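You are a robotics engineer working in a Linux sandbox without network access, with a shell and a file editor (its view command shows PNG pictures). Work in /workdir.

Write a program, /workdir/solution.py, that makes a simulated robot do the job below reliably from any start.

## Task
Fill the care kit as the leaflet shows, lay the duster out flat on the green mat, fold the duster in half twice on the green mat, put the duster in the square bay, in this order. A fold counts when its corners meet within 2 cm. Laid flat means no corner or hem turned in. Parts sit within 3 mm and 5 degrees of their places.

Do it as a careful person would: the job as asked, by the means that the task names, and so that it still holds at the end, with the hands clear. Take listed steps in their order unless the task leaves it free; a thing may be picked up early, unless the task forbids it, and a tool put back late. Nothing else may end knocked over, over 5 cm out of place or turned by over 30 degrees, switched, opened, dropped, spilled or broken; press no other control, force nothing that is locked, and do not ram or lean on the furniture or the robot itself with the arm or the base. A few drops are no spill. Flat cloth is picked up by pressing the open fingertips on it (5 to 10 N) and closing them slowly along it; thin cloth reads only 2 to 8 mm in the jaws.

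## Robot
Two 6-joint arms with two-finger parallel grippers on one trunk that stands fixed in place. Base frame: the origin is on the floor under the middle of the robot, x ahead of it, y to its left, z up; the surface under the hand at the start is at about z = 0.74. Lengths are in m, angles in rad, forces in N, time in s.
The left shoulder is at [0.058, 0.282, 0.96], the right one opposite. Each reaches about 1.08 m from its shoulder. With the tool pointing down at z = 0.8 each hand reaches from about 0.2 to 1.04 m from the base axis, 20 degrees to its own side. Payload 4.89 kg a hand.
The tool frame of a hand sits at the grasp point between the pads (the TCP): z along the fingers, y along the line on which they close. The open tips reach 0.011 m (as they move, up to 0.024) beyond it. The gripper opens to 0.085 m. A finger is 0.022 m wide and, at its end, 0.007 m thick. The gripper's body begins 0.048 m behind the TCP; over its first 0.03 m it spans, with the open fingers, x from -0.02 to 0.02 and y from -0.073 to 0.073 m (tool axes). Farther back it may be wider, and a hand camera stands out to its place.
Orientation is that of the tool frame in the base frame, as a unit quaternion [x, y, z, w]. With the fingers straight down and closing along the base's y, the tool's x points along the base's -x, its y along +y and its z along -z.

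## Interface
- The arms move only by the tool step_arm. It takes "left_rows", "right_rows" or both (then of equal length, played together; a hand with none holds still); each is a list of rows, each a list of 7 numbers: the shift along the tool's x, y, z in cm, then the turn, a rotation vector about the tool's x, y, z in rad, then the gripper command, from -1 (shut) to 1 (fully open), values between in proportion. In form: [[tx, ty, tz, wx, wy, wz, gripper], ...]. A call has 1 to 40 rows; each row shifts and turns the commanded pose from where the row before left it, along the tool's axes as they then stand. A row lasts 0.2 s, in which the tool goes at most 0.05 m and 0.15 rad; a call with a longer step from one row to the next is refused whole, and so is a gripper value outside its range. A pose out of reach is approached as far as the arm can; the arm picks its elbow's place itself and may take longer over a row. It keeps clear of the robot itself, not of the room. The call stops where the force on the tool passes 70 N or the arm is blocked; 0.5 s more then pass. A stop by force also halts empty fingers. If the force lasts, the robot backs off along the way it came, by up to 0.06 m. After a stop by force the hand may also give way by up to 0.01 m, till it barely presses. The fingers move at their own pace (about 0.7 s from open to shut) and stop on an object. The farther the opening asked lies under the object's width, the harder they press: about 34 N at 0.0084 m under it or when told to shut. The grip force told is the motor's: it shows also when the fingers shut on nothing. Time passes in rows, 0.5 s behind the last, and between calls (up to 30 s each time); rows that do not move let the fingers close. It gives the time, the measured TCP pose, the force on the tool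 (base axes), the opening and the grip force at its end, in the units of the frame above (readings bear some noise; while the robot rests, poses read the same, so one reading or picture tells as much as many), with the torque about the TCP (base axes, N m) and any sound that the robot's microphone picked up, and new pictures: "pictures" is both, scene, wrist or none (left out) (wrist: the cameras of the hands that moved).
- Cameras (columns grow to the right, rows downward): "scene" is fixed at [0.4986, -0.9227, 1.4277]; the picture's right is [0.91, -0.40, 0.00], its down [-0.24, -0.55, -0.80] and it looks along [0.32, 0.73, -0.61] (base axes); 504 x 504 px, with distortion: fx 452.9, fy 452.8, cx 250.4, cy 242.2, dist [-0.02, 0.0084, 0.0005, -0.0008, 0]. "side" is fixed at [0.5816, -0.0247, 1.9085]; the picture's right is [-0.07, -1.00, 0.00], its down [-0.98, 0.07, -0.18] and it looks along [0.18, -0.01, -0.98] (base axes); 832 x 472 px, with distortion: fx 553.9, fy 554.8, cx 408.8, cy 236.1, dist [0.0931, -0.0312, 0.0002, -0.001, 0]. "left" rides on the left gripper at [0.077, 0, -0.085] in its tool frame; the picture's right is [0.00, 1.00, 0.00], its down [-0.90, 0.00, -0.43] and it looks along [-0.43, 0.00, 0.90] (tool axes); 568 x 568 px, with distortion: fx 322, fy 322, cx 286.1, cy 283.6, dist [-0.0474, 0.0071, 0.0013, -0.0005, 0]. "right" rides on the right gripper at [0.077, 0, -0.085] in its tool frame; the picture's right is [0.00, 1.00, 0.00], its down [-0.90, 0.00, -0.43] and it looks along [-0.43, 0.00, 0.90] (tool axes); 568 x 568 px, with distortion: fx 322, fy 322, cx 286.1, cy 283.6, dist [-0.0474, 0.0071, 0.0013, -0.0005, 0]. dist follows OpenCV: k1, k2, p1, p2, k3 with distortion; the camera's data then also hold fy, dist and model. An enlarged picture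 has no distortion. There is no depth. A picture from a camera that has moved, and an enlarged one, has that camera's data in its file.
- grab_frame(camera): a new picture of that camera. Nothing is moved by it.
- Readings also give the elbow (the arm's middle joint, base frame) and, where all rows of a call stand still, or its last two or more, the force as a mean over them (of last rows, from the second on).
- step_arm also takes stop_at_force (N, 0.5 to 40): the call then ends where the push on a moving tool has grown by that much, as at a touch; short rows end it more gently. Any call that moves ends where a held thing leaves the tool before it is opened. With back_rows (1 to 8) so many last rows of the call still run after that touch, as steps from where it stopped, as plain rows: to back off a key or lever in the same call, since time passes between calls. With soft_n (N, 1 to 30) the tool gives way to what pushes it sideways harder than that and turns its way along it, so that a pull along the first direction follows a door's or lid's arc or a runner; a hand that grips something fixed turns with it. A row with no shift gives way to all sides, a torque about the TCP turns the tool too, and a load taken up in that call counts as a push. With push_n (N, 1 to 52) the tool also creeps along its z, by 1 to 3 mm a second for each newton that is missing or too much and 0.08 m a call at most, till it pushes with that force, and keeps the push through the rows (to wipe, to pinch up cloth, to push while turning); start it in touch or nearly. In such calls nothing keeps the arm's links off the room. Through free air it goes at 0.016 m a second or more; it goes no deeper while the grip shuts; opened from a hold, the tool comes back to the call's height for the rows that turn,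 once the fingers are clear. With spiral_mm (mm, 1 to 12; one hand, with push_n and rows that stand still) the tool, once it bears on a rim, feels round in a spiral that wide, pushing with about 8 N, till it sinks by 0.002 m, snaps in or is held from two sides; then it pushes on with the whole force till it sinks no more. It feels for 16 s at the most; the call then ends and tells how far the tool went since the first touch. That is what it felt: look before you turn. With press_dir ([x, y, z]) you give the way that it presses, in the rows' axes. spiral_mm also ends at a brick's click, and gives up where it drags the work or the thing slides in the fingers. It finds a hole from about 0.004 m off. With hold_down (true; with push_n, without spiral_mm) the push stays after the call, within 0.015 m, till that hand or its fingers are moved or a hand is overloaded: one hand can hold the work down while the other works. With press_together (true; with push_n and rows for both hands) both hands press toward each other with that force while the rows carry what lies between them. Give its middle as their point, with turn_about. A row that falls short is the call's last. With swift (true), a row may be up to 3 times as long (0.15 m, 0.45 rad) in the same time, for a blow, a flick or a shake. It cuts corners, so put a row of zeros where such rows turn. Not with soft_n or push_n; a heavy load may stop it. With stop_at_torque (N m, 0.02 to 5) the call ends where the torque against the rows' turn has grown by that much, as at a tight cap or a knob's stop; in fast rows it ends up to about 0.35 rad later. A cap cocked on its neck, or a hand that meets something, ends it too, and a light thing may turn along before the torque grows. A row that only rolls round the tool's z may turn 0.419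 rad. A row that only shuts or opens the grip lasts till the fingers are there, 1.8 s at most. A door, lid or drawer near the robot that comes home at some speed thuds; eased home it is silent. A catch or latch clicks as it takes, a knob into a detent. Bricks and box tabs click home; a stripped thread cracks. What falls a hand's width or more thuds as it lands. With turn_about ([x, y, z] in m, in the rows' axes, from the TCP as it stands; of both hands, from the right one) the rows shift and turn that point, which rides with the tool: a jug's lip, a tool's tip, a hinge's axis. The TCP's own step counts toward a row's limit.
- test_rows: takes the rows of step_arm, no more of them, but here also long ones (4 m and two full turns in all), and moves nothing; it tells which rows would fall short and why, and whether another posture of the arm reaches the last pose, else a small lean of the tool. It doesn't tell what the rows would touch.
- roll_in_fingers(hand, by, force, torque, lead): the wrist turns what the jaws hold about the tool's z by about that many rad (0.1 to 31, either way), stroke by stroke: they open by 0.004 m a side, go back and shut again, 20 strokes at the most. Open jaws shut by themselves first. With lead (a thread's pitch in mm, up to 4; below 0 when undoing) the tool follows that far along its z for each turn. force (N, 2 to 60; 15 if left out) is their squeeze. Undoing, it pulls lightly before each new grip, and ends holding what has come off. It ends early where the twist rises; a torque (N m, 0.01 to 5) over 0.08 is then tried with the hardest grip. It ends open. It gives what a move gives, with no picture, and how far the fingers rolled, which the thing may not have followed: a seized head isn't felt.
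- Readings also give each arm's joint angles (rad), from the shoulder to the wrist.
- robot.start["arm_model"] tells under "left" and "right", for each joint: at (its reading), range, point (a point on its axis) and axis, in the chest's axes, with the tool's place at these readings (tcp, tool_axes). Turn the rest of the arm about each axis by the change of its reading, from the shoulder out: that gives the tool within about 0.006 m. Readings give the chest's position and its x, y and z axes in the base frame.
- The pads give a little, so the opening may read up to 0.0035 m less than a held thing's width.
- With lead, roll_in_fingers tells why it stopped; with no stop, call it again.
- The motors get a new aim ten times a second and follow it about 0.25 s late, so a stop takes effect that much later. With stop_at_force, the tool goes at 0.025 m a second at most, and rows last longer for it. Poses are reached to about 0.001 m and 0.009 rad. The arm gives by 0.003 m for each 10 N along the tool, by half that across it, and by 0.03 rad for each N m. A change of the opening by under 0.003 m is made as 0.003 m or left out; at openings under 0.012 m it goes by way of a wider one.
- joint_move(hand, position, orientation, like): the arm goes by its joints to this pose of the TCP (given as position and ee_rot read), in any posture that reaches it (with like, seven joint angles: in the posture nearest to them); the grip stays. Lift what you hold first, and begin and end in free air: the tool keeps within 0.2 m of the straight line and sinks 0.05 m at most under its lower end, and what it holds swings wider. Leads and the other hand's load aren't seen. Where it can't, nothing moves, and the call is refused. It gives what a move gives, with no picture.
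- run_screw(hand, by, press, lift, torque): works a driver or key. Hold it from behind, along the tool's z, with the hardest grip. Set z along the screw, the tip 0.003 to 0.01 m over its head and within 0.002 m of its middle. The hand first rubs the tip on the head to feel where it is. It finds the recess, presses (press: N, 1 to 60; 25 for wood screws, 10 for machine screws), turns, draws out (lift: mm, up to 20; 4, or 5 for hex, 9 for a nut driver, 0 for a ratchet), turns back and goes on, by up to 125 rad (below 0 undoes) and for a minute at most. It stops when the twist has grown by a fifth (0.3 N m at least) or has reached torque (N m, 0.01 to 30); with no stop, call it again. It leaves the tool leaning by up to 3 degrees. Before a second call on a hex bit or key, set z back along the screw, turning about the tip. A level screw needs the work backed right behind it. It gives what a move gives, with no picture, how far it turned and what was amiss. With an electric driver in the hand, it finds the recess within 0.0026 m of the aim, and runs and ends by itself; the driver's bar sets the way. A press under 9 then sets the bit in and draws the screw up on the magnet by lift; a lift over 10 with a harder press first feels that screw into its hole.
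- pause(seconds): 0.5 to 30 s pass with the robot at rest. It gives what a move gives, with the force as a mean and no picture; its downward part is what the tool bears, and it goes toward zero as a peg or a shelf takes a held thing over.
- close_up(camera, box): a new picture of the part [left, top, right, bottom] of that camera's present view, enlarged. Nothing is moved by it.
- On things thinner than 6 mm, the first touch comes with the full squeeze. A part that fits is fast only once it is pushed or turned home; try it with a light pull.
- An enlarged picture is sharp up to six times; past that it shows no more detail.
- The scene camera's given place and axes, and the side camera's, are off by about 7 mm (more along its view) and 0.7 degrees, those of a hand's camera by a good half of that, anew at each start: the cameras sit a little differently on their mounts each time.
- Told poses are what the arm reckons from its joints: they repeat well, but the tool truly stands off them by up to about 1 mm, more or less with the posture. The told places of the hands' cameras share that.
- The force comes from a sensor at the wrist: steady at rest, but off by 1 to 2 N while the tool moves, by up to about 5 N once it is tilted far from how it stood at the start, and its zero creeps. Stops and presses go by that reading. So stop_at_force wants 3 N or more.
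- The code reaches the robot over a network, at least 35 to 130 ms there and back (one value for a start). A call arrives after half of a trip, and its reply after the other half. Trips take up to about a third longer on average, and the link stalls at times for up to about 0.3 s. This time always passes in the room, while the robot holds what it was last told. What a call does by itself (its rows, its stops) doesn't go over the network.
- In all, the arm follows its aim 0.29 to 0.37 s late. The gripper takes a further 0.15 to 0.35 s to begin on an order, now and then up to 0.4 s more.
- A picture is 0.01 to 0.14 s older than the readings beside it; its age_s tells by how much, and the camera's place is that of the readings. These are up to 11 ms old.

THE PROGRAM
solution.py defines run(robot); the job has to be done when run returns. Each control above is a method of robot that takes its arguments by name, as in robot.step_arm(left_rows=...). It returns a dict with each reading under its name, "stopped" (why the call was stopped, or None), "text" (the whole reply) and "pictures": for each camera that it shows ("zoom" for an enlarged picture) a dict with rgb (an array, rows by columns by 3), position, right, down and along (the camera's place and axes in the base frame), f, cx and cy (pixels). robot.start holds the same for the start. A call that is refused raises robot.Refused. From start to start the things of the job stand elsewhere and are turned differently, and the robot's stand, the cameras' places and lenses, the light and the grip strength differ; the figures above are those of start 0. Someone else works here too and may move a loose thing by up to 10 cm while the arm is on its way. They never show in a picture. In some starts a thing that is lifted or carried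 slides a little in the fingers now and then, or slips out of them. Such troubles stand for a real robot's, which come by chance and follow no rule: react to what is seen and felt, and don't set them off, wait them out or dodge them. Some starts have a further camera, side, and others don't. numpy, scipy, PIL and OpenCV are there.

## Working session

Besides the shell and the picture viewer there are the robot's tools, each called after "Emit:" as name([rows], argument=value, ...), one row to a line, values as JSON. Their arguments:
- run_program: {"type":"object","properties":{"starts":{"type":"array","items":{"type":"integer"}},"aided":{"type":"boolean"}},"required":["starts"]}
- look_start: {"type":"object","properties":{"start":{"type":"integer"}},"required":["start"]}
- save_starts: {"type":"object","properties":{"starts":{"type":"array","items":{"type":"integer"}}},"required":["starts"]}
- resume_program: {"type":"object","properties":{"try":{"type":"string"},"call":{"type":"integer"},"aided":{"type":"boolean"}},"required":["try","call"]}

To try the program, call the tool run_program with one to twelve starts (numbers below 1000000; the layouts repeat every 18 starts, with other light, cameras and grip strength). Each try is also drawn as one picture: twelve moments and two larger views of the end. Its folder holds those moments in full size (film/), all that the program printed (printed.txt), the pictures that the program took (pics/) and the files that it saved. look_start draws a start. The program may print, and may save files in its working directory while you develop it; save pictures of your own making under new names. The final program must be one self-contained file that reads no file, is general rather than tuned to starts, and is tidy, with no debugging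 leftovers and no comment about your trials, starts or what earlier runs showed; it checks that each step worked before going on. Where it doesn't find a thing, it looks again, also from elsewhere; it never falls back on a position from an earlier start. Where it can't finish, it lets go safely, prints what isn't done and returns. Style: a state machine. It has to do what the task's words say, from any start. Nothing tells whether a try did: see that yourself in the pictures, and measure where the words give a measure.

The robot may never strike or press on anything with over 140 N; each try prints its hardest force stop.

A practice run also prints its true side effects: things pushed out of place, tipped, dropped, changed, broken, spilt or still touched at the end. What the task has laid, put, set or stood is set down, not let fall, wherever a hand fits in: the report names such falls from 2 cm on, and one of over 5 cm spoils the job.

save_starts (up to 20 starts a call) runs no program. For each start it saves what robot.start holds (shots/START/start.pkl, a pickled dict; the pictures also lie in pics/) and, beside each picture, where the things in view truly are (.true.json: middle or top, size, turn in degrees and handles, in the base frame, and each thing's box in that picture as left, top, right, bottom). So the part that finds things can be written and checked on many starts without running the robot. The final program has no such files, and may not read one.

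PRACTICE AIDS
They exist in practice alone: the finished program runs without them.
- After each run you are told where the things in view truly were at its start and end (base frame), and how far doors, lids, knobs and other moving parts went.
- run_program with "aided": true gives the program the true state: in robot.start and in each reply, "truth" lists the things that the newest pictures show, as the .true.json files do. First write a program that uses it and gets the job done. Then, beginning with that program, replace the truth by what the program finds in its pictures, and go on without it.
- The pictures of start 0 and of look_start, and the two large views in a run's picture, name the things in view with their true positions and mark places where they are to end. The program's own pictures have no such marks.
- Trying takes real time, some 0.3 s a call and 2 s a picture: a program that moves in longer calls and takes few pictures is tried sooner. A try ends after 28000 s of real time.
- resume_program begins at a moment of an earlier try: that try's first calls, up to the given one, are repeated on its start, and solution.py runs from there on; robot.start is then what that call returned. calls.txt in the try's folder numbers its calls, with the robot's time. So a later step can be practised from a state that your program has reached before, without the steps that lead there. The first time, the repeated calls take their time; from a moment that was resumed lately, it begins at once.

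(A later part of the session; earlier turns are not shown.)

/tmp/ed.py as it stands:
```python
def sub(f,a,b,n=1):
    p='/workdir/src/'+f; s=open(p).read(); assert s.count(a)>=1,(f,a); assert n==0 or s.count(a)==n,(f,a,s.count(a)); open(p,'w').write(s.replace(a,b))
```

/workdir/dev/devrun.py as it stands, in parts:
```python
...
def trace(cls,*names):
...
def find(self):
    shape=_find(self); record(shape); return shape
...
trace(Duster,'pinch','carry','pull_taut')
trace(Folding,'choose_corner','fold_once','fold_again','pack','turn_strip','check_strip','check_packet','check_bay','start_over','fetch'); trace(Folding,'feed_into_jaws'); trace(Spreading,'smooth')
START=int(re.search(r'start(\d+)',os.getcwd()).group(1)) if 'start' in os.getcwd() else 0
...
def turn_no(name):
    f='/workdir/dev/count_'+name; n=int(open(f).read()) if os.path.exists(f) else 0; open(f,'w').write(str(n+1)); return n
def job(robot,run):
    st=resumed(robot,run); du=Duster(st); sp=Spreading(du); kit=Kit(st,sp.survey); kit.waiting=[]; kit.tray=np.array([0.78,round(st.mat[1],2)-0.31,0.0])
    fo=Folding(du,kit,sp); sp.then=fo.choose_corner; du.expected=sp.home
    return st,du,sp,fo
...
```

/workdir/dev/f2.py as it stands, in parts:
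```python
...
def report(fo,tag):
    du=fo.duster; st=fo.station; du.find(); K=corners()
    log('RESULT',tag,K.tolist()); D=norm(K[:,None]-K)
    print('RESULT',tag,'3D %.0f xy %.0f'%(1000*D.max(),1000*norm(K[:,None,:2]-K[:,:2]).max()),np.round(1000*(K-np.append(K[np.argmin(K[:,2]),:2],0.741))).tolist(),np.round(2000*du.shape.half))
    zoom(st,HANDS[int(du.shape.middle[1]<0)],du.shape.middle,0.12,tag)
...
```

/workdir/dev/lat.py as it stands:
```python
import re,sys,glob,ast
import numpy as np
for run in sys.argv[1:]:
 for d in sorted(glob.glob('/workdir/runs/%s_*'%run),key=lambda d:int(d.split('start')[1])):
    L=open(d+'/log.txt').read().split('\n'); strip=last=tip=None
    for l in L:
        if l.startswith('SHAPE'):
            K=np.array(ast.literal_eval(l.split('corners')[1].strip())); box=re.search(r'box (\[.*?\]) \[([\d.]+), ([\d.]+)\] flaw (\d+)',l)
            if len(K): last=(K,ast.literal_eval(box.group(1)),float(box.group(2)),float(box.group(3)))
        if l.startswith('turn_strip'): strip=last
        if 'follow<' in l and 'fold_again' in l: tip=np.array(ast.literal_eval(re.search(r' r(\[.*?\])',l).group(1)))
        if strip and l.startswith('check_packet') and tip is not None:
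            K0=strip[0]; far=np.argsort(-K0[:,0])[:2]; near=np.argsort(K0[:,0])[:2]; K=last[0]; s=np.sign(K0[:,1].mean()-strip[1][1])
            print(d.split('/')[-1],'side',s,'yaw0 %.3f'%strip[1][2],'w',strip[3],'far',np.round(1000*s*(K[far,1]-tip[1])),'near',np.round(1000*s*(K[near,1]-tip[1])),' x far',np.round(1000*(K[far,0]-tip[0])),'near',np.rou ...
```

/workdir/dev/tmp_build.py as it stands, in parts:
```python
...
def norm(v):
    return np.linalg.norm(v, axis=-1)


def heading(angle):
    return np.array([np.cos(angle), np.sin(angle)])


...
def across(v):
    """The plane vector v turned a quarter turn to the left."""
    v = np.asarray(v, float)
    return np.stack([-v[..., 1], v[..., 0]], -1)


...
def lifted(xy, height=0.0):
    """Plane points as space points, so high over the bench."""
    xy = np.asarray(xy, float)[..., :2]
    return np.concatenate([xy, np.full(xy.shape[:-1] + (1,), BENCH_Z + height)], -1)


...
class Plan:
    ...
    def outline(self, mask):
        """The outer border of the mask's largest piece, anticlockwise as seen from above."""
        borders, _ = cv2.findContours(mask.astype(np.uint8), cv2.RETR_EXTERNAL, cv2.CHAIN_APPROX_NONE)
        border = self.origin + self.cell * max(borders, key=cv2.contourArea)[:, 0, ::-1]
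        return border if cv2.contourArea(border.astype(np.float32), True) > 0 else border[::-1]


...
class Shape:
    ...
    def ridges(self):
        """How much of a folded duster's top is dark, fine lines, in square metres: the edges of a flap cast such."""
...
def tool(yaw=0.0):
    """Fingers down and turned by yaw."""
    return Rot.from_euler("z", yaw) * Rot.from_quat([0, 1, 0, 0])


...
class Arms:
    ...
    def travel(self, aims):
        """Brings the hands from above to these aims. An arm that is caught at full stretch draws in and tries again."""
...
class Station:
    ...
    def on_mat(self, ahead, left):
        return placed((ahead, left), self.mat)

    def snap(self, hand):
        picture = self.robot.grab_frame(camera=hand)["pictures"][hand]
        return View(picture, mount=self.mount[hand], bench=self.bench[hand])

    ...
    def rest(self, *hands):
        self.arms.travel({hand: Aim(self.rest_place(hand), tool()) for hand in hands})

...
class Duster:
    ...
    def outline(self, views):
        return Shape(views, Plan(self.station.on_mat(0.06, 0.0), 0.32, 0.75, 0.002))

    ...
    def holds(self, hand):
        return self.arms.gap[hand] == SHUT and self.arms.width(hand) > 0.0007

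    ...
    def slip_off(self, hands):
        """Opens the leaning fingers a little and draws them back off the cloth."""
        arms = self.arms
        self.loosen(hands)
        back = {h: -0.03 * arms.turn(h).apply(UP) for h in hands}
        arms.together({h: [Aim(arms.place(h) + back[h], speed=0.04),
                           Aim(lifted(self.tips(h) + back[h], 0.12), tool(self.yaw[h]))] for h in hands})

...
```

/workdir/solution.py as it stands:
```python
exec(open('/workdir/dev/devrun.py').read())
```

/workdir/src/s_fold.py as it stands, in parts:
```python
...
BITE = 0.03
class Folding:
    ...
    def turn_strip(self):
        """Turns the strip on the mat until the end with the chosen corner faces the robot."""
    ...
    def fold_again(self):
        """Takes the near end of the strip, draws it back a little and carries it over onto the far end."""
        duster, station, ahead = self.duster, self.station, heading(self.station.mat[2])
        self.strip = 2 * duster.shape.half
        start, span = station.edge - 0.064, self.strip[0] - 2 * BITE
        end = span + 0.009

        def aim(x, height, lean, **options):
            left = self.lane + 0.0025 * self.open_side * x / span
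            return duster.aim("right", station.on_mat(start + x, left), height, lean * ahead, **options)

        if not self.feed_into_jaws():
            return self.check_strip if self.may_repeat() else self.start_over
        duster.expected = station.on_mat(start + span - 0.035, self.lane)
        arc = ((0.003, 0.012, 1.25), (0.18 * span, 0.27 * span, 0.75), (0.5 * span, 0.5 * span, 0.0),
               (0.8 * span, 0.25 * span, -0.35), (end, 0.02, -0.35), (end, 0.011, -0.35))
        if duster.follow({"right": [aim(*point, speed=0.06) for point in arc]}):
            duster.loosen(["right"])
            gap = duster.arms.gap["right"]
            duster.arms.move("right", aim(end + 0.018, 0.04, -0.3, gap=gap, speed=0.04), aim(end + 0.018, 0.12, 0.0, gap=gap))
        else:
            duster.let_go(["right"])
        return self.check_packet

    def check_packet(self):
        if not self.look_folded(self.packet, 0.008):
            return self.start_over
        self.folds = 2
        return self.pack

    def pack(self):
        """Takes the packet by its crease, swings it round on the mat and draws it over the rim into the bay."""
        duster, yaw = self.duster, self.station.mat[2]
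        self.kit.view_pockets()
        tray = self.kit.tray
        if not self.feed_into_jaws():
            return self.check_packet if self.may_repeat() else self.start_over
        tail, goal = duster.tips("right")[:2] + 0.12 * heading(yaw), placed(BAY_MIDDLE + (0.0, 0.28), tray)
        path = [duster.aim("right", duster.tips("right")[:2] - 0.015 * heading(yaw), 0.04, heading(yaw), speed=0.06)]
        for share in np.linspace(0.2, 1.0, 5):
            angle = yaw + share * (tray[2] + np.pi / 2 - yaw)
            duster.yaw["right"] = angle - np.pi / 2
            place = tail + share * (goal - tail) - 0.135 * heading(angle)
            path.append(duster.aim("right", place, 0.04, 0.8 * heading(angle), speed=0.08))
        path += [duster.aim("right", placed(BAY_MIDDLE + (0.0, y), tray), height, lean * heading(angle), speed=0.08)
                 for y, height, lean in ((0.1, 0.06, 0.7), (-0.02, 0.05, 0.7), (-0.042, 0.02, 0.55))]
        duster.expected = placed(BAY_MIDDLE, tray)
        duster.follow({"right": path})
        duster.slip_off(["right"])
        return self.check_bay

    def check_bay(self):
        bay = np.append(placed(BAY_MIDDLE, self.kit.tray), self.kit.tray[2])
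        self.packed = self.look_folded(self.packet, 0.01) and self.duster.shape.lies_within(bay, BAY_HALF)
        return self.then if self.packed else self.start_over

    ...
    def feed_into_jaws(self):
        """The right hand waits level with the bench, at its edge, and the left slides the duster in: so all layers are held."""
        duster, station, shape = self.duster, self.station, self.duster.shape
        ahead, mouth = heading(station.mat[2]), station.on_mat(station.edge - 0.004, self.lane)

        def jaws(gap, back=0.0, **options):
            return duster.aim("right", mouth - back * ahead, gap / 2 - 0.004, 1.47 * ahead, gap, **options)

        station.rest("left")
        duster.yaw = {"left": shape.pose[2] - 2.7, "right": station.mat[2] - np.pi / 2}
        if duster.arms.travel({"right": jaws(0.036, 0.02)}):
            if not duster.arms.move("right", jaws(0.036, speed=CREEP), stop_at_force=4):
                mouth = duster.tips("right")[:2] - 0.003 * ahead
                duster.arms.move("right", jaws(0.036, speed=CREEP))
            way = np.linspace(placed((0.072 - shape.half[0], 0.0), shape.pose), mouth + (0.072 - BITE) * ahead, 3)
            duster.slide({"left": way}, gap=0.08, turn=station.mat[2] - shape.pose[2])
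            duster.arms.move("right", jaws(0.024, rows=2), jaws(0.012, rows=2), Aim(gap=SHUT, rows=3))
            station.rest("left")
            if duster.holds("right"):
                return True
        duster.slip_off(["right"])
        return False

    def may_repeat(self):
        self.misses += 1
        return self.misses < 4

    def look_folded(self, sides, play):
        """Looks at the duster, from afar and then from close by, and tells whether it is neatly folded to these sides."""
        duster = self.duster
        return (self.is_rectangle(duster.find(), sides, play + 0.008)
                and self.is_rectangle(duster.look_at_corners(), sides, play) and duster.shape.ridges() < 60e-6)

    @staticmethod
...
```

```bash
cd /workdir; cat src/n_station.py src/b_view.py src/c_parts.py src/d_tray.py
```

```text
# ---------------------------------------------------------------- looking round the bench

class Station:
    """The hands with their cameras, and the place of the mat that all else is reckoned from."""

    def __init__(self, robot):
        self.robot = robot
        self.arms = Arms(robot)
        self.mount = dict.fromkeys(HANDS)
        self.bench = dict.fromkeys(HANDS)
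        self.mat = self.edge = None

    def on_mat(self, ahead, left):
        return placed((ahead, left), self.mat)

    def snap(self, hand):
        picture = self.robot.grab_frame(camera=hand)["pictures"][hand]
        return View(picture, mount=self.mount[hand], bench=self.bench[hand])

    def look(self, hand, xy, height, yaw=0.0):
        """A picture from the open hand held so high over xy, or as near to that as it reaches."""
        out = np.asarray(xy, float) - ARM_FOOT[hand]
        out *= min(1.0, np.interp(height, (0.13, 0.33, 0.41), (0.89, 0.835, 0.785)) / norm(out))
        place = lifted(ARM_FOOT[hand] + out, height)
        self.make_room(hand, place)
        self.arms.travel({hand: Aim(place, tool(yaw), OPEN)})
        return self.snap(hand)

    def rest_place(self, hand):
        side = 0.0 if self.mat is None else self.mat[1]
        return np.array([0.62, side + 0.40 * SIDE[hand], BENCH_Z + 0.24])

    def rest(self, *hands):
        self.arms.travel({hand: Aim(self.rest_place(hand), tool()) for hand in hands})

    def make_room(self, hand, place):
        """Takes the other hand out of the way of a hand that is to go to place."""
        other = HANDS[hand == "left"]
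        if (place[1] - self.arms.place(other)[1]) * SIDE[hand] < 0.33:
            self.rest(other)

    def find_mat(self):
        pictures = self.robot.start["pictures"]
        views = [View(picture, on_hand=name in HANDS) for name, picture in pictures.items()]
        for hand, side in (("right", -0.15), ("left", 0.15), ("right", -0.45), ("left", 0.45)):
            self.mat = spot_mat(views)
            if self.mat is not None:
                return
            views.append(self.look(hand, (0.7, side), 0.3))
        raise Trouble("the green mat is not to be seen")

    def calibrate(self, hand):
        """Finds how the hand's camera sits, from three views of the mat's edges."""
        side, views = SIDE[hand], []
        for shift in (0.0, 0.04):
            for ahead, left, height, yaw in ((-0.04, 0.06, 0.30, 0.0), (-0.05, 0.10, 0.26, -1.57),
                                             (-0.09, 0.14, 0.15, 0.7)):
                views.append(self.look(hand, self.on_mat(ahead - shift, side * left), height + shift, side * yaw))
            fit = fit_mat(views, self.mat)
            edge = None if fit is None else fit_bench_edge(views, fit[0])
            if edge is not None:
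                (self.mat, self.mount[hand]), self.edge = fit, edge
                self.bench[hand] = bench_tone(views, self.mat)
                return
        raise Trouble("the %s camera does not show the edges of the mat" % hand)


# ---------------------------------------------------------------- pictures

RED, BLUE, LIGHT = np.eye(3)
BENCH_TONE = np.array([0.24, -0.48, 4.92])


def tones(rgb):
    """Log colour: red over green, blue over green, and brightness."""
    logs = np.log(rgb + 4.0)
    return np.stack([logs[..., 0] - logs[..., 1], logs[..., 2] - logs[..., 1], logs[..., 1]], -1)


class View:
    """A picture with its camera.

    mount corrects the camera's told place (shift and turn, in its own axes). bench is the tone in
    which this camera shows the bench; all tones are reckoned from it, which takes out a colour cast.
    """

    def __init__(self, picture, on_hand=True, mount=None, bench=None):
        self.rgb = np.asarray(picture["rgb"], np.float32)
        self.tone = tones(cv2.GaussianBlur(self.rgb, (0, 0), 0.8)) - (BENCH_TONE if bench is None else bench)
        self.likeness = {}
        self.told_place = np.asarray(picture["position"], float)
        self.told_axes = np.column_stack([picture[k] for k in ("right", "down", "along")])
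        self.focal = np.array([picture["f"], picture.get("fy", picture["f"])], float)
        self.centre = np.array([picture["cx"], picture["cy"]], float)
        self.dist = np.asarray(picture.get("dist", np.zeros(5)), float)
        self.on_hand = on_hand
        self.set_mount(np.zeros(6) if mount is None else mount)

    def set_mount(self, mount):
        self.place = self.told_place + self.told_axes @ mount[:3]
        self.axes = self.told_axes @ Rot.from_rotvec(mount[3:]).as_matrix()

    def _slopes(self, points):
        local = (np.asarray(points, float) - self.place) @ self.axes
        return local[..., :2] / np.maximum(local[..., 2:], 1e-3)

    def pixels(self, points):
        slopes = np.clip(self._slopes(points), -2, 2)
        x, y = slopes[..., 0], slopes[..., 1]
        k1, k2, p1, p2, k3 = self.dist
        r2 = x * x + y * y
        k = 1 + r2 * (k1 + r2 * (k2 + r2 * k3))
        bent = np.stack([x * k + 2 * p1 * x * y + p2 * (r2 + 2 * x * x),
                         y * k + p1 * (r2 + 2 * y * y) + 2 * p2 * x * y], -1)
        return bent * self.focal + self.centre

    def sees(self, points):
        """Which points lie in the picture and clear of the hand's own open fingers."""
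        uv, slopes = self.pixels(points), self._slopes(points)
        rows, columns = self.rgb.shape[:2]
        seen = (uv > 1).all(-1) & (uv < (columns - 2, rows - 2)).all(-1)
        seen &= (np.abs(slopes) < 1.5).all(-1)
        if self.on_hand:
            seen &= (slopes[..., 1] < 0.11) | (np.abs(slopes[..., 0]) < 0.27) & (slopes[..., 1] < 0.55)
        return seen

    def at(self, uv, image):
        """Interpolated values of an image of the picture's size at these pixels."""
        flat = np.asarray(uv, np.float32).reshape(-1, 2)
        padded = np.pad(flat, ((0, -len(flat) % 1024), (0, 0))).reshape(-1, 1024, 2)
        values = cv2.remap(image, padded, None, cv2.INTER_LINEAR, borderMode=cv2.BORDER_REPLICATE)
        return values.reshape(-1, *image.shape[2:])[:len(flat)].reshape(uv.shape[:-1] + image.shape[2:])

    def tones_at(self, points):
        return self.at(self.pixels(points), self.tone.astype(np.float32))

    def onto(self, uv, z):
        """Where the rays through these pixels meet the level z."""
        slopes = cv2.undistortPoints(((uv - self.centre) / self.focal).reshape(-1, 1, 2),
                                     np.eye(3), self.dist).reshape(-1, 2)
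        rays = np.column_stack([slopes, np.ones(len(slopes))]) @ self.axes.T
        return self.place[:2] + rays[:, :2] * ((z - self.place[2]) / rays[:, 2])[:, None]


class Plan:
    """A patch of the bench seen from straight above: rows run along x, columns along y."""

    def __init__(self, centre, half_x, half_y, cell):
        self.cell = cell
        self.origin = np.asarray(centre[:2], float) - (half_x, half_y)
        shape = int(2 * half_x / cell) + 1, int(2 * half_y / cell) + 1
        self.xy = self.origin + cell * np.moveaxis(np.indices(shape), 0, -1)

    def outline(self, mask):
        """The outer border of the mask's largest piece, anticlockwise as seen from above."""
        borders, _ = cv2.findContours(mask.astype(np.uint8), cv2.RETR_EXTERNAL, cv2.CHAIN_APPROX_NONE)
        border = self.origin + self.cell * max(borders, key=cv2.contourArea)[:, 0, ::-1]
        return border if cv2.contourArea(border.astype(np.float32), True) > 0 else border[::-1]


def is_green(tone):
    return (tone @ RED < -0.35) & (tone @ BLUE < 0.6) & (tone @ LIGHT > -1.6)


def is_wood(tone, cast=0.3):
    """Whether a tone is the bench's, seen with so much colour cast at most."""
    return (np.abs(tone @ RED) < cast) & (np.abs(tone @ BLUE) < 0.2 + cast / 2) & (tone @ LIGHT > -0.85)


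def largest(mask):
    labels, count = ndimage.label(mask)
    if not count:
        return mask
    return labels == 1 + np.argmax(np.bincount(labels.ravel())[1:])


def disc(radius):
    return cv2.getStructuringElement(cv2.MORPH_ELLIPSE, (2 * radius + 1, 2 * radius + 1))


def morph(mask, operation, radius):
    return cv2.morphologyEx(mask.astype(np.uint8), operation, disc(radius)) > 0


def find_steps(view, image, points, normals, reach):
    """Looks across each space point, within reach along its plane normal, for a rise in image.

    Gives the pixels of the steepest rises and their slopes, zero where there is none.
    """
    centre = view.pixels(points)
    way = view.pixels(points + 0.001 * np.pad(normals, ((0, 0), (0, 1)))) - centre
    span = int(np.ceil(min(reach * 2000 * np.median(norm(way)), 200))) + 4
    offsets = np.arange(-span, span + 1) / 2
    uv = centre[:, None] + unit(way)[:, None] * offsets[:, None]
    beside = unit(across(way))[:, None, None] * np.arange(-2, 3)[:, None]
    profile = view.at(uv[:, :, None] + beside, image.astype(np.float32)).mean(2)
    score = ndimage.gaussian_filter1d(profile, 2.0, axis=1, order=1, mode="nearest")
    peak = 1 + np.argmax(score[:, 1:-1], axis=1)
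    rows = np.arange(len(points))
    before, top, after = (score[rows, peak + k] for k in (-1, 0, 1))
    shift = np.clip(0.5 * (before - after) / np.minimum(before - 2 * top + after, -1e-6), -1, 1)
    edge = centre + unit(way) * (offsets[peak] + shift / 2)[:, None]
    return edge, np.where(view.sees(points) & (top >= before) & (top >= after), top, 0.0)


# ---------------------------------------------------------------- the mat

def spot_mat(views):
    """Rough pose of the green mat from any pictures, or None."""
    plan = Plan((0.8, 0.0), 0.45, 0.8, 0.005)
    votes = np.zeros(plan.xy.shape[:2], np.float32)
    for view in views:
        tone = view.tones_at(lifted(plan.xy))
        votes += view.sees(lifted(plan.xy)) * (is_green(tone) * 1.0 - is_wood(tone))
    size = int(MAT_SIDE / plan.cell)
    best, pose = 0.25 * size * size, None
    for yaw in np.radians(np.arange(-44, 45, 2)):
        stencil = np.zeros((2 * size + 1, 2 * size + 1), np.float32)
        cv2.fillConvexPoly(stencil, cv2.boxPoints(((size, size), (size, size), -np.degrees(yaw))).round().astype(int), 1)
        score = cv2.filter2D(votes, -1, stencil * size * size / stencil.sum(), borderType=cv2.BORDER_CONSTANT)
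        if score.max() > best:
            best = score.max()
            pose = np.append(plan.xy[np.unravel_index(score.argmax(), score.shape)], yaw)
    return pose


def fit_mat(views, pose):
    """Fits the mat's edges and the camera's mount. Gives both, or None where too little of the edges is found."""
    local, local_normals = box_outline(MAT_SIDE / 2, MAT_SIDE / 2, 70, trim=0.004)
    state = np.concatenate([pose, np.zeros(7)])
    give = np.array([0.0005] + [0.004] * 3 + [0.008] * 3)
    for reach in (0.025, 0.005, 0.003):
        found = []
        for view in views:
            view.set_mount(state[4:])
            points = lifted(placed(local, state[:3]))
            normals = placed(local_normals, (0, 0, state[2]))
            edge, score = find_steps(view, view.rgb @ (1, 0, -1), points, normals, reach)
            on_bench = view.onto(edge, BENCH_Z)
            good = ((score > 2) & is_green(view.tones_at(lifted(on_bench - 0.004 * normals)))
                    & is_wood(view.tones_at(lifted(on_bench + 0.004 * normals))))
            if good.sum() > 10:
                found.append((view, edge[good], local_normals[good]))
        if not found or np.abs(np.concatenate([f[2] for f in found])).sum(0).min() < 20:
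            return None

        def misses(s):
            out = [0.0005 * s[3:] / give]
            for view, edge, outward in found:
                view.set_mount(s[4:])
                offset = view.onto(edge, BENCH_Z) - s[:2]
                out.append(np.sum(offset * placed(outward, (0, 0, s[2])), -1) - MAT_SIDE / 2 - s[3])
            return np.concatenate(out)

        state = least_squares(misses, state, loss="soft_l1", f_scale=0.0005, x_scale=0.001, max_nfev=25).x
    if np.median(np.abs(misses(state))) > 0.001:
        return None
    return state[:3], state[4:]


def bench_tone(views, mat):
    """The tone in which one camera shows the bench: first that of a line round the mat, then of all that is like it."""
    line = lifted(placed(box_outline(MAT_SIDE / 2 + 0.008, MAT_SIDE / 2 + 0.008, 50)[0], mat))
    samples = np.concatenate([view.tones_at(line)[view.sees(line)] for view in views])
    rough = np.median(samples[is_wood(samples)], 0) * (1, 1, 0)
    samples = np.concatenate([view.tone for view in views]) - rough
    return BENCH_TONE + rough + np.median(samples[is_wood(samples, 0.1)], 0)


def fit_bench_edge(views, mat):
    """Where the bench ends on the robot's side, as a distance ahead of the mat's middle; or None."""
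    aheads = -MAT_SIDE / 2 - np.arange(0.005, 0.1, 0.0005)
    points = lifted(placed(np.stack(np.meshgrid(aheads, np.linspace(-0.15, 0.15, 31)), -1), mat))
    found = []
    for view in views:
        wood = is_wood(view.tones_at(points)) | ~view.sees(points)
        found += [aheads[np.argmin(row)] for row in wood if row[0] and not row.all()]
    return np.median(found) if len(found) > 10 else None


# ---------------------------------------------------------------- the parts of the kit

# Colours as limits (weights, low, high) on a pixel's tone less the bench's tone.
PAINTS = {
    "beech": ((RED + 0.25 * BLUE + 0.05 * LIGHT, 0.032, 0.13), (BLUE, -0.22, 0.14), (LIGHT, -0.7, 0.6)),
    "shaded beech": ((RED, 0.02, 0.18), (BLUE, -0.28, -0.09), (LIGHT, -1.4, -0.3)),
    "lid": ((RED, -1.6, -0.33), (BLUE - 0.2 * RED, 0.24, 0.36)),
    "steel": ((RED, -0.36, -0.14), (BLUE, 0.26, 0.52), (LIGHT, -0.45, 1.2)),
    "amber": ((RED, 0.2, 0.6), (BLUE, -0.9, -0.1), (LIGHT, -1.4, -0.15)),
    "black": ((RED, -0.28, -0.05), (BLUE, 0.22, 0.52), (LIGHT, -2.2, -0.65)),
    "felt": ((RED, -0.18, -0.04), (BLUE, 0.06, 0.3), (LIGHT, -0.9, 0.5)),
    "rosewood": ((RED + 0.3 * BLUE, 0.09, 0.55), (BLUE, -0.14, 0.42), (LIGHT, -1.8, -0.55)),
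}


def likeness(view, paint):
    """For each pixel, from 0 to 1, how much of it shows the paint."""
    if paint not in view.likeness:
        within = [(view.tone @ weights > low) & (view.tone @ weights < high)
                  for weights, low, high in PAINTS[paint]]
        view.likeness[paint] = cv2.GaussianBlur(np.all(within, 0).astype(np.float32), (0, 0), 0.8)
    return view.likeness[paint]


def lathed(paints, *profile):
    """Surface samples of a turned shape, its profile given as (radius, height) from below."""
    points, facets = [], []
    for a, b in zip(np.array(profile[:-1]), np.array(profile[1:])):
        count = int(np.ceil(norm(b - a) / 0.0025))
        for share in (np.arange(count) + 0.5) / count:
            radius, height = a + share * (b - a)
            around = ring(int(radius * 2000) + 6)
            slope = (b - a) * 2 * np.pi * radius / count / len(around)
            points.append(np.column_stack([radius * around, np.full(len(around), height)]))
            facets.append(np.column_stack([slope[1] * around, np.full(len(around), -slope[0])]))
    return paints, np.concatenate(points), np.concatenate(facets)


def block(paints, half, height, faces):
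    """Surface samples of a box whose middle is so high: of its faces across the given axes."""
    points, facets = [], []
    for axis in faces:
        counts = np.where(np.arange(3) == axis, 1, np.ceil(np.divide(half, 0.00125))).astype(int)
        grid = (np.indices(counts).reshape(3, -1).T + 0.5) / counts * 2 - 1
        for normal in (np.eye(3)[axis], -np.eye(3)[axis])[:1 + (axis < 2)]:
            points.append((grid + normal) * half + height * UP)
            facets.append(np.tile(normal * 4 * np.prod(half) / half[axis] / len(grid), (len(grid), 1)))
    return paints, np.concatenate(points), np.concatenate(facets)


class Part:
    """Size, grasp height of the fingertips, pocket (in the tray's frame) and looks of a part."""

    def __init__(self, name, length, width, height, tips, pocket, skin, grooved=False):
        self.name, self.length, self.width, self.height = name, length, width, height
        self.tips, self.pocket, self.skin, self.grooved = tips, np.array(pocket), skin, grooved
        self.round = length == width
        self.postures = (False, True) if height > length else (False,)

    def toppled(self):
        """The measures of the part when it lies on its side."""
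        return Part(self.name, self.height, self.width, self.width, self.width / 2 - 0.006, self.pocket, [])


PARTS = (
    Part("brush", 0.076, 0.032, 0.032, 0.0165, (0.1032, 0.0086),
         [block(["beech"], (0.037, 0.015, 0.007), 0.0245, (2,)),
          block(["beech", "shaded beech"], (0.0375, 0.0155, 0.006), 0.0235, (0, 1))]),
    Part("tin", 0.055, 0.055, 0.026, 0.0145, (0.1032, 0.0657),
         [lathed(["lid"], (0.0205, 0.026), (0.0, 0.026)),
          lathed(["steel"], (0.0275, 0.022), (0.0265, 0.0255), (0.0245, 0.026))]),
    Part("slicker", 0.024, 0.024, 0.062, 0.019, (0.1032, -0.0794),
         [lathed(["rosewood"], (0.0, 0.0), (0.012, 0.0), (0.012, 0.058), (0.009, 0.062), (0.0, 0.062))], grooved=True),
    Part("bottle", 0.034, 0.034, 0.078, 0.019, (0.1032, -0.0375),
         [lathed(["amber"], (0.0, 0.0), (0.017, 0.0), (0.017, 0.01)),
          lathed(["amber"], (0.017, 0.048), (0.017, 0.052), (0.011, 0.06)),
          lathed(["black"], (0.0105, 0.061), (0.0105, 0.078), (0.0, 0.078))]),
)


def match_part(part, views, poses, floor, lying):
    """For each pose (x, y, yaw): the area in pixels that fits the part's looks, and the whole area."""
    fitting, whole = np.zeros((2, len(poses)))
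    turns = Rot.from_euler("z", poses[:, 2:]) * Rot.from_euler("y", np.pi / 2 * lying)
    turns = turns.as_matrix().transpose(0, 2, 1)
    middles = lifted(poses, floor + (part.width if lying else part.height) / 2)[:, None]
    for paints, points, facets in part.skin:
        points, facets = middles + (points - part.height / 2 * UP) @ turns, facets @ turns
        for view in views:
            rays = view.place - points
            area = np.maximum(np.sum(facets * rays, -1), 0) / norm(rays) ** 3 * view.focal[0] ** 2
            area *= view.sees(points) & (points[..., 2] > BENCH_Z + INSERT_HEIGHT * (floor > 0))
            uv = view.pixels(points)
            fitting += np.sum(area * np.max([view.at(uv, likeness(view, p)) for p in paints], 0), -1)
            whole += area.sum(-1)
    return fitting, whole


def fit_part(part, views, start, floor=0.0, lying=False):
    """Climbs from the place start to the pose that fits best. Gives (pose, fitting area, share)."""
    turnable = lying or not part.round
    poses = np.array([[*start, yaw] for yaw in np.arange(0, 2 * np.pi, 0.4 if turnable else 7)])
    moves = np.vstack([np.zeros(3), np.pad(ring(6), ((0, 0), (0, 1)))] + [(0, 0, 25), (0, 0, -25)] * turnable)
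    step = 0.008
    for count in range(40):
        fitting, whole = match_part(part, views, poses, floor, lying)
        best = np.argmax(2 * fitting - whole)
        pose, area, share = poses[best], fitting[best], fitting[best] / (whole[best] + 1e-9)
        if count and best == 0:
            step /= 2
        if step < 0.0002:
            break
        poses = pose + step * moves
    return pose, area, share


def spot_part(part, view, region):
    """Rough places, best first, where the picture shows the part's main paint within the plan region."""
    points = lifted(region.xy, part.height * 0.8)
    paint = part.skin[0][0][0]
    votes = view.at(view.pixels(points), likeness(view, paint)) * view.sees(points)
    votes = ndimage.gaussian_filter(votes, 0.3 * part.width / region.cell, mode="constant")
    peaks = (votes == ndimage.maximum_filter(votes, int(0.05 / region.cell))) & (votes > 0.2)
    return region.xy[peaks][np.argsort(-votes[peaks])][:4]


def grooves_ahead(part, view, pose, floor):
    """Whether the upper, grooved half of a lying part is the one that its yaw points to."""
    along, aside = np.meshgrid(np.linspace(-0.42, 0.42, 104) * part.height, np.linspace(-0.35, 0.35, 9) * part.width)
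    points = lifted(placed(np.stack([along, aside], -1), pose), floor + 0.9 * part.width)
    back, ahead = np.split(np.abs(np.gradient(view.tones_at(points) @ LIGHT, axis=1)).mean(0), 2)
    return ahead.sum() > back.sum()


# ---------------------------------------------------------------- the tray

TRAY_HALF = np.array([0.15, 0.105])
TRAY_WALL, TRAY_HEIGHT, TRAY_FLOOR = 0.004, 0.022, 0.005
INSERT_HEIGHT, INSERT_EDGE = 0.017, 0.06
BAY_MIDDLE, BAY_HALF = np.array([-0.042, 0.0]), 0.1


def spot_tray(view, mat):
    """Rough pose of the tray, its pockets at the far end, or None."""
    plan = Plan(placed((0.0, -0.33), mat), 0.3, 0.3, 0.003)
    points = lifted(plan.xy, INSERT_HEIGHT)
    felt, hide = (view.at(view.pixels(points), likeness(view, paint)) for paint in ("felt", "rosewood"))
    votes = view.sees(points) * (2 * np.maximum(felt, hide) - 1).astype(np.float32)
    size = TRAY_HALF[::-1] * 2 / plan.cell
    best, pose = 0.3 * size.prod(), None
    for yaw in mat[2] + np.radians(np.arange(-40, 41, 2)):
        stencil = np.zeros((131, 131), np.float32)
        cv2.fillConvexPoly(stencil, cv2.boxPoints(((65, 65), size, -np.degrees(yaw))).round().astype(int), 1)
        score = cv2.filter2D(votes, -1, stencil * size.prod() / stencil.sum(), borderType=cv2.BORDER_CONSTANT)
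        if score.max() > best:
            best = score.max()
            pose = np.append(plan.xy[np.unravel_index(score.argmax(), score.shape)], yaw)
    return pose


def tray_edges(view, pose, empty):
    """Edges of the tray as (image that rises across them, points, normals, least slope, weight)."""
    rim, outward = box_outline(*(TRAY_HALF - TRAY_WALL), 40, trim=0.01)
    facing = np.sum((view.place[:2] - placed(rim, pose)) * placed(outward, (0, 0, pose[2])), -1) < 0
    foot = np.where(rim[:, 0] > INSERT_EDGE, INSERT_HEIGHT, TRAY_FLOOR)
    not_felt = ~morph(np.abs(view.tone @ RED + 0.1) < 0.14, cv2.MORPH_OPEN, 3)
    yield not_felt, np.column_stack([rim, np.where(facing, foot, TRAY_HEIGHT)]), outward, 0.05, 0.3
    step = np.column_stack([np.full(30, INSERT_EDGE), np.linspace(-0.09, 0.09, 30), np.full(30, INSERT_HEIGHT)])
    yield view.rgb.sum(-1), step, np.tile((1.0, 0.0), (30, 1)), 2.0, 0.5
    for part in empty:
        if part.round:
            outward = ring(48)
            border = outward * (part.width / 2 + 0.0006)
        else:
            border, outward = box_outline(0.0367, 0.0157, 12, trim=0.003)
        points = np.column_stack([border + part.pocket, np.full(len(border), INSERT_HEIGHT)])
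        yield view.rgb.sum(-1), points, outward, 2.0, 1.0


def fit_tray(view, pose, empty):
    """Fits the tray's walls and the pockets of the parts in empty. Gives its pose, or None.

    The tray's level is left a little free: that takes up the camera's error in depth.
    """
    state = np.append(pose, 0.0)
    for reach in (0.012, 0.005, 0.002, 0.0015):
        rows = []
        for image, local, normals, least, weight in tray_edges(view, state, empty):
            points = lifted(placed(local, state), state[3]) + local[:, 2:] * UP
            edge, slope = find_steps(view, image, points, placed(normals, (0, 0, state[2])), reach)
            rows.append(np.hstack([edge, local, weight * normals])[slope > least])
        edge, local, normals = np.split(np.concatenate(rows), (2, 5), axis=1)
        if np.abs(normals).sum(0).min() < 8:
            return None

        def misses(s):
            off = view.onto(edge, BENCH_Z + s[3] + local[:, 2]) - placed(local, s)
            return np.append(np.sum(off * placed(normals, (0, 0, s[2])), -1), 0.05 * s[3])

        state = least_squares(misses, state, loss="cauchy", f_scale=reach / 6, x_scale=0.001, max_nfev=25).x
    return state[:3] if np.median(np.abs(misses(state))) < 0.0004 and abs(state[3]) < 0.008 else None
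```

```bash
cd /workdir; python3 dev/lat.py 060 061 062 063 064 065 066 067; python3 dev/offs.py 060;  python3 dev/offs.py 061; sed -n 13,30p runs/067_start106/log.txt | cut -c1-220
```

```text
060_start97 side 1.0 yaw0 0.013 w 147.0 far [77. 75.] near [68.  6.]  x far [16. 13.] near [ 23. -52.]
060_start99 side 1.0 yaw0 0.018 w 148.0 far [77. 77.] near [69. 65.]  x far [14. 11.] near [20. 14.]
060_start100 side 1.0 yaw0 0.014 w 146.0 far [72. 71.] near [69. 69.]  x far [17. 14.] near [26. 21.]
060_start101 side 1.0 yaw0 0.017 w 147.0 far [73. 73.] near [66. 70.]  x far [11. 16.] near [21. 20.]
060_start102 side 1.0 yaw0 0.027 w 148.0 far [71. 69.] near [68. 71.]  x far [14.  9.] near [23. 16.]
060_start103 side 1.0 yaw0 0.007 w 148.0 far [68. 60.] near [70. 67.]  x far [19. 18.] near [19.  9.]
060_start104 side 1.0 yaw0 0.030 w 147.0 far [68. 70.] near [70. 65.]  x far [16. 14.] near [19. 20.]
060_start105 side 1.0 yaw0 0.011 w 148.0 far [71. 69.] near [63. 66.]  x far [16. 15.] near [16. 21.]
060_start106 side 1.0 yaw0 0.024 w 147.0 far [73. 73.] near [66. -6.]  x far [14. 13.] near [ 25. -26.]
060_start107 side 1.0 yaw0 0.004 w 147.0 far [71. 74.] near [72. 67.]  x far [14. 12.] near [24. 25.]
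061_start109 side 1.0 yaw0 -0.000 w 146.0 far [54. 55.] near [52. 51.]  x far [24. 24.] near [16. 17.]
061_start109 side -1.0 yaw0 -0.000 w 145.0 far [57. 53.] near [48. 38.]  x far [22. 21.] near [19. 23.]
061_start111 side -1.0 yaw0 0.005 w 147.0 far [54. 55.] near [49. 50.]  x far [17. 19.] near [41. 40.]
061_start111 side -1.0 yaw0 0.005 w 144.0 far [45. 53.] near [55. 63.]  x far [25. 22.] near [-6. 28.]
061_start113 side 1.0 yaw0 0.000 w 146.0 far [59. 61.] near [54. 55.]  x far [21. 18.] near [26. 18.]
061_start115 side 1.0 yaw0 -0.000 w 147.0 far [59. 58.] near [52. 53.]  x far [19. 16.] near [27. 21.]
061_start115 side -1.0 yaw0 -0.040 w 146.0 far [64. 65.] near [48. 51.]  x far [20. 15.] near [29. 20.]
061_start117 side -1.0 yaw0 -0.004 w 145.0 far [61. 56.] near [46. 49.]  x far [22. 11.] near [27. 20.]
061_start117 side 1.0 yaw0 0.002 w 146.0 far [57. 62.] near [51. 47.]  x far [22. 20.] near [15. 14.]
061_start119 side 1.0 yaw0 -0.002 w 147.0 far [59. 61.] near [50. 50.]  x far [19. 14.] near [21. 23.]
061_start119 side -1.0 yaw0 0.002 w 146.0 far [56. 60.] near [52. 51.]  x far [24. 22.] near [15. 15.]
067_start106 side -1.0 yaw0 -0.003 w 147.0 far [72. 74.] near [61. 66.]  x far [24. 22.] near [16. 18.]
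97 15 pac strip 294.0 147.0 box 146.0 149.0 flaw 2 far [1, 1, 3] [-1, -1, 5] near [9, -8, 18] [-65, -72, 6] shift [-28. -40.]  pack
97 16 bay strip 294.0 147.0 box 150.0 149.0 flaw 3 far [1, 0, 7] [-1, 0, 9] near [6, -9, 20] [-71, -73, 10] shift [-32. -41.]  check_all
99 11 pac strip 296.0 148.0 box 146.0 152.0 flaw 2 far [1, 0, 0] [-1, 0, 2] near [8, -8, 10] [2, -12, 17] shift [  5. -10.]  pack
99 12 bay strip 296.0 148.0 box 153.0 150.0 flaw 4 far [0, 0, 5] [0, 0, 7] near [9, -9, 16] [5, -14, 23] shift [  7. -12.]  check_all
100 7 pac strip 294.0 146.0 box 147.0 145.0 flaw 2 far [1, 1, 0] [-1, -1, 2] near [11, -2, 8] [6, -2, 8] shift [ 8. -2.]  pack
100 8 bay strip 294.0 146.0 box 149.0 150.0 flaw 2 far [1, 1, 5] [-1, -1, 7] near [8, -2, 12] [4, -2, 13] shift [ 6. -2.]  check_all
101 8 pac strip 299.0 147.0 box 147.0 148.0 flaw 2 far [-2, 0, 0] [2, 0, 5] near [8, -7, 9] [7, -3, 6] shift [ 7. -5.]  pack
101 9 bay strip 299.0 147.0 box 151.0 152.0 flaw 2 far [-3, 0, 5] [3, 0, 9] near [5, -4, 15] [7, -2, 10] shift [ 6. -3.]  check_all
102 7 pac strip 298.0 148.0 box 148.0 148.0 flaw 2 far [2, 1, 2] [-2, -1, 3] near [12, -2, 2] [4, 1, 6] shift [ 8. -0.]  pack
102 8 bay strip 298.0 148.0 box 161.0 81.0 flaw 4 far [3, 1, 7] [-3, -1, 8] near [11, -3, 7] [4, -1, 11] shift [ 7. -2.]  start_over
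103 19 pac strip 296.0 148.0 box 148.0 147.0 flaw 2 far [0, 4, 0] [0, -4, 12] near [0, 6, 13] [-10, 3, 20] shift [-5.  4.]  pack
103 20 bay strip 296.0 148.0 box 150.0 150.0 flaw 3 far [-1, 2, 5] [1, -2, 13] near [0, 4, 15] [-10, 2, 23] shift [-5.  3.]  check_all
104 8 pac strip 297.0 147.0 box 149.0 149.0 flaw 2 far [1, -1, 1] [-1, 1, 0] near [4, 1, 15] [5, -4, 2] shift [ 5. -1.]  pack
104 9 bay strip 297.0 147.0 box 151.0 152.0 flaw 2 far [0, -1, 6] [0, 1, 5] near [0, 4, 16] [2, 1, 7] shift [1. 2.]  check_all
105 17 pac strip 295.0 148.0 box 148.0 146.0 flaw 2 far [0, 1, 5] [0, -1, 9] near [1, -7, 11] [6, -4, 11] shift [ 3. -5.]  pack
105 18 bay strip 295.0 148.0 box 150.0 151.0 flaw 2 far [0, 1, 8] [0, -1, 14] near [3, -9, 15] [4, -3, 15] shift [ 3. -6.]  check_all
106 11 pac strip 297.0 147.0 box 148.0 147.0 flaw 2 far [0, 0, 0] [0, 0, 4] near [12, -7, 5] [-37, -80, 4] shift [-13. -43.]  pack
106 12 bay strip 297.0 147.0 box 150.0 151.0 flaw 2 far [0, 0, 5] [0, 0, 8] near [9, -4, 9] [-7, -16, 34] shift [  1. -10.]  check_all
107 9 pac strip 297.0 147.0 box 150.0 150.0 flaw 2 far [1, -1, 4] [-1, 1, 1] near [11, 0, 9] [12, -5, 8] shift [12. -3.]  pack
107 10 bay strip 297.0 147.0 box 151.0 153.0 flaw 2 far [0, -2, 9] [0, 2, 6] near [7, 0, 16] [7, -3, 15] shift [ 7. -1.]  check_all
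109 20 pac strip 295.0 146.0 box 147.0 148.0 flaw 2 far [0, 0, 2] [0, 0, 0] near [-8, -2, 16] [-7, -3, 15] shift [-8. -3.]  pack
109 21 bay strip 295.0 146.0 box 146.0 146.0 flaw 2 far [0, 0, 6] [0, 0, 5] near [-5, -2, 20] [-3, -4, 20] shift [-4. -3.]  <lambda>
109 45 pac strip 290.0 145.0 box 145.0 147.0 flaw 2 far [1, -2, 0] [-1, 2, 3] near [-3, 8, 20] [1, 18, 3] shift [-1. 13.]  start_over
111 14 pac strip 295.0 147.0 box 156.0 148.0 flaw 2 far [-1, 0, 3] [1, 0, 2] near [23, 6, 12] [22, 5, 8] shift [22.  5.]  start_over
111 27 pac strip 294.0 144.0 box 142.0 149.0 flaw 5 far [1, 4, 0] [-1, -4, 0] near [-29, -7, 12] [5, -14, 17] shift [-12. -10.]  start_over
113 9 pac strip 294.0 146.0 box 148.0 149.0 flaw 2 far [2, -1, 0] [-2, 1, 4] near [7, -6, 3] [-1, -5, 13] shift [ 3. -5.]  pack
113 10 bay strip 294.0 146.0 box 148.0 147.0 flaw 3 far [1, -1, 5] [-1, 1, 9] near [8, -7, 8] [2, -6, 18] shift [ 5. -7.]  <lambda>
115 9 pac strip 298.0 147.0 box 148.0 149.0 flaw 2 far [1, 1, 0] [-1, -1, 6] near [10, -6, 12] [4, -5, 11] shift [ 7. -6.]  pack
115 10 bay strip 298.0 147.0 box 147.0 146.0 flaw 3 far [0, 1, 5] [0, -1, 12] near [10, -7, 17] [6, -7, 17] shift [ 8. -7.]  <lambda>
115 20 pac strip 294.0 146.0 box 147.0 153.0 flaw 3 far [3, 0, 0] [-3, 0, 1] near [12, 16, 3] [3, 13, 9] shift [ 7. 15.]  pack
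115 21 bay strip 294.0 146.0 box 153.0 146.0 flaw 6 far [1, 0, 5] [-1, 0, 6] near [12, 17, 8] [5, 14, 13] shift [ 9. 15.]  <lambda>
117 17 pac strip 291.0 145.0 box 145.0 153.0 flaw 2 far [5, -3, 4] [-5, 3, 2] near [11, 12, 12] [4, 9, 22] shift [ 7. 11.]  pack
117 18 bay strip 291.0 145.0 box 152.0 146.0 flaw 4 far [1, -2, 5] [-1, 2, 7] near [10, 13, 14] [7, 12, 22] shift [ 8. 13.]  <lambda>
117 42 pac strip 295.0 146.0 box 147.0 150.0 flaw 3 far [1, -3, 5] [-1, 3, 0] near [-6, -8, 25] [-7, -12, 20] shift [ -7. -10.]  pack
117 43 bay strip 295.0 146.0 box 148.0 145.0 flaw 2 far [1, -2, 9] [-1, 2, 5] near [-5, -7, 28] [-5, -10, 26] shift [-5. -8.]  <lambda>
119 9 pac strip 296.0 147.0 box 146.0 151.0 flaw 2 far [3, -1, 5] [-3, 1, 5] near [5, -10, 16] [7, -10, 5] shift [  6. -10.]  pack
119 10 bay strip 296.0 147.0 box 150.0 146.0 flaw 3 far [3, -1, 9] [-3, 1, 9] near [3, -8, 19] [8, -9, 9] shift [ 5. -9.]  <lambda>
119 35 pac strip 295.0 146.0 box 148.0 148.0 flaw 2 far [1, 2, 4] [-1, -2, 0] near [-8, 6, 21] [-8, 7, 18] shift [-8.  6.]  pack
119 36 bay strip 295.0 146.0 box 147.0 149.0 flaw 2 far [2, 2, 7] [-2, -2, 5] near [-8, 6, 24] [-7, 7, 21] shift [-8.  7.]  <lambda>
SHAPE 1  area 0.498 open 0.52 top 0.748 box [0.7639, -0.0793, -0.0029] [298.0, 147.0] flaw 2 cuts [5, 5, 5, 4] D [293, 295, 5, 5, 296, 292] corners [[0.618, -0.149, 0.741], [0.911, -0.152, 0.741], [0.914, -0.149, 0.743],
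turn_strip() -> fold_again
   #12 t=780/60 travel<rest<feed_into_jaws  l[0.6195, 0.2901, 0.9796] F[-0.5, 0.4, 0.7] w80.3 
   #13 t=786/67 travel<feed_into_jaws<fold_again  r[0.5272, -0.0796, 0.7557] F[-4.1, -0.3, 2.0] w36.0 
   #14 t=787/69 feed_into_jaws<fold_again {'stop_at_force': 4} r[0.5457, -0.0802, 0.7566] F[-4.2, -0.3, 1.4] w36.0 
   #15 t=793/78 travel<slide<feed_into_jaws  l[0.6887, -0.0789, 0.7828] F[-0.7, 0.6, 0.4] w80.3 
   #16 t=796/85 slide<feed_into_jaws<fold_again {'stop_at_force': 3} l[0.6875, -0.0789, 0.755] F[-0.7, 0.3, 2.3] w80.3 STOP stopped in row 8 (left hand): the force on the tool changed by as much as was asked; the c
   #17 t=799/100 slide<feed_into_jaws<fold_again {'push_n': 4} l[0.6119, -0.0801, 0.7547] F[1.1, 0.3, 4.3] w81.2 
   #18 t=800/106 slide<feed_into_jaws<fold_again  l[0.6115, -0.0798, 0.8133] F[-0.5, 0.1, 0.2] w80.3 
   #19 t=803/114 feed_into_jaws<fold_again  r[0.5457, -0.08, 0.7454] F[-4.2, -0.3, 2.3] w2.9 
   #20 t=808/133 travel<rest<feed_into_jaws  l[0.6214, 0.29, 0.9794] F[-0.3, 0.2, 0.3] w80.3 
feed_into_jaws() -> True
   #21 t=817/180 follow<fold_again  r[0.7657, -0.0829, 0.775] F[-0.8, -0.4, 4.8] w2.3 
   #22 t=818/186 loosen<fold_again  r[0.7649, -0.0833, 0.7737] F[-1.7, -0.3, 1.1] w16.5 
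   #23 t=820/193 fold_again  r[0.775, -0.083, 0.8837] F[-0.4, -0.4, -0.4] w16.5 
fold_again() -> check_packet
   #24 t=824/199 travel<look<look_at<find  r[0.7135, -0.0997, 1.0706] F[-0.2, 0.4, 0.3] w85.3 
   #25 pic right tin[0.884, -0.353, 0.758] brush[0.883, -0.409, 0.761] bottle[0.883, -0.455, 0.784] slicker[0.883, -0.497, 0.776]
```

```bash
cd /workdir; cat /tmp/ed.py; cat > /tmp/e1.py <<'EOF'
exec(open('/tmp/ed.py').read())
f='/workdir/src/s_fold.py'
sub(f,'''        duster, station, ahead = self.duster, self.station, heading(self.station.mat[2])
        self.strip = 2 * duster.shape.half
        start, span = station.edge - 0.064, self.strip[0] - 2 * BITE
        end = span + 0.009

        def aim(x, height, lean, **options):
            left = self.lane + 0.0025 * self.open_side * x / span
            return duster.aim("right", station.on_mat(start + x, left), height, lean * ahead, **options)

        if not self.feed_into_jaws():
            return self.check_strip if self.may_repeat() else self.start_over
        duster.expected = station.on_mat(start + span - 0.035, self.lane)
''','''        duster, station, ahead = self.duster, self.station, heading(self.station.mat[2])
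        self.strip = 2 * duster.shape.half
        if not self.feed_into_jaws():
            return self.check_strip if self.may_repeat() else self.start_over
        start, span = station.edge - 0.064, self.strip[0] - 2 * BITE
        end, drift = span + 0.011, self.far_corner_stray() + 0.005 * self.open_side * across(ahead)

        def aim(x, height, lean, **options):
            return duster.aim("right", station.on_mat(start + x, self.lane) + drift * x / span, height, lean * ahead, **options)

        station.rest("left")
        duster.expected = station.on_mat(start + span - 0.035, self.lane)
''')
sub(f,'''            return self.check_packet if self.may_repeat() else self.start_over
        tail, goal''','''            return self.check_packet if self.may_repeat() else self.start_over
        self.station.rest("left")
        tail, goal''')
sub(f,'''            station.rest("left")
            if duster.holds("right"):
                return True
        duster.slip_off(["right"])
        return False
''','''            if duster.holds("right"):
                return True
        station.rest("left")
        duster.slip_off(["right"])
        return False

    def far_corner_stray(self):
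        """How far the open far corner of the held strip lies from where the feeding should have left it."""
        station = self.station
        meant = station.on_mat(station.edge - 0.004 - BITE + self.strip[0], self.lane + self.open_side * self.strip[1] / 2)
        station.arms.travel({"left": Aim(lifted(meant - (0.12, 0.0), 0.22), tool(), OPEN)})
        shape = self.duster.outline([station.snap("left")])
        strays = [tip.xy - meant for tip in shape.tips if tip.flat] if shape.found else []
        return next((stray for stray in strays if norm(stray) < 0.015), np.zeros(2))
''')
sub(f,"duster.shape.ridges() < 60e-6","duster.shape.ridges() < 430e-6")
sub('/workdir/dev/devrun.py',"trace(Folding,'feed_into_jaws')","trace(Folding,'feed_into_jaws','far_corner_stray'); trace(Shape,'ridges'); trace(Duster,'far_curls')")
EOF
python3 /tmp/e1.py; grep -n "far_curls" dev/*.py | head; cat > dev/exp.py <<'EOF'
exec(open('/workdir/dev/f2.py').read())
def run(robot):
    k=turn_no('f3')
    st,du,sp,fo=job(robot,'060_start106'); du.expected=st.on_mat(-0.08,0.0); du.find()
    fo.open_side=(-1.0,1.0)[k%2]; fo.turn_strip(); fo.fold_again(); report(fo,'mat'); print(fo.check_packet().__name__); fo.pack(); report(fo,'bay'); print(fo.check_bay())
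EOF
rm -f dev/count_f3; cat solution.py
```

```text
def sub(f,a,b,n=1):
    p='/workdir/src/'+f; s=open(p).read(); assert s.count(a)>=1,(f,a); assert n==0 or s.count(a)==n,(f,a,s.count(a)); open(p,'w').write(s.replace(a,b))
dev/tmp_build.py:1270:    def far_curls(self):
dev/tmp_build.py:1715:        left, right = self.duster.far_curls()
exec(open('/workdir/dev/devrun.py').read())
Traceback (most recent call last):
  File "/tmp/e1.py", line 3, in <module>
    sub(f,'''        duster, station, ahead = self.duster, self.station, heading(self.station.mat[2])
    ~~~^^^^^^^^^^^^^^^^^^^^^^^^^^^^^^^^^^^^^^^^^^^^^^^^^^^^^^^^^^^^^^^^^^^^^^^^^^^^^^^^^^^^^^^^^^^^^^
            self.strip = 2 * duster.shape.half
            ^^^^^^^^^^^^^^^^^^^^^^^^^^^^^^^^^^
    ...<21 lines>...
            duster.expected = station.on_mat(start + span - 0.035, self.lane)
            ^^^^^^^^^^^^^^^^^^^^^^^^^^^^^^^^^^^^^^^^^^^^^^^^^^^^^^^^^^^^^^^^^
    ''')
    ^^^^
  File "<string>", line 2, in sub
FileNotFoundError: [Errno 2] No such file or directory: '/workdir/src//workdir/src/s_fold.py'
```

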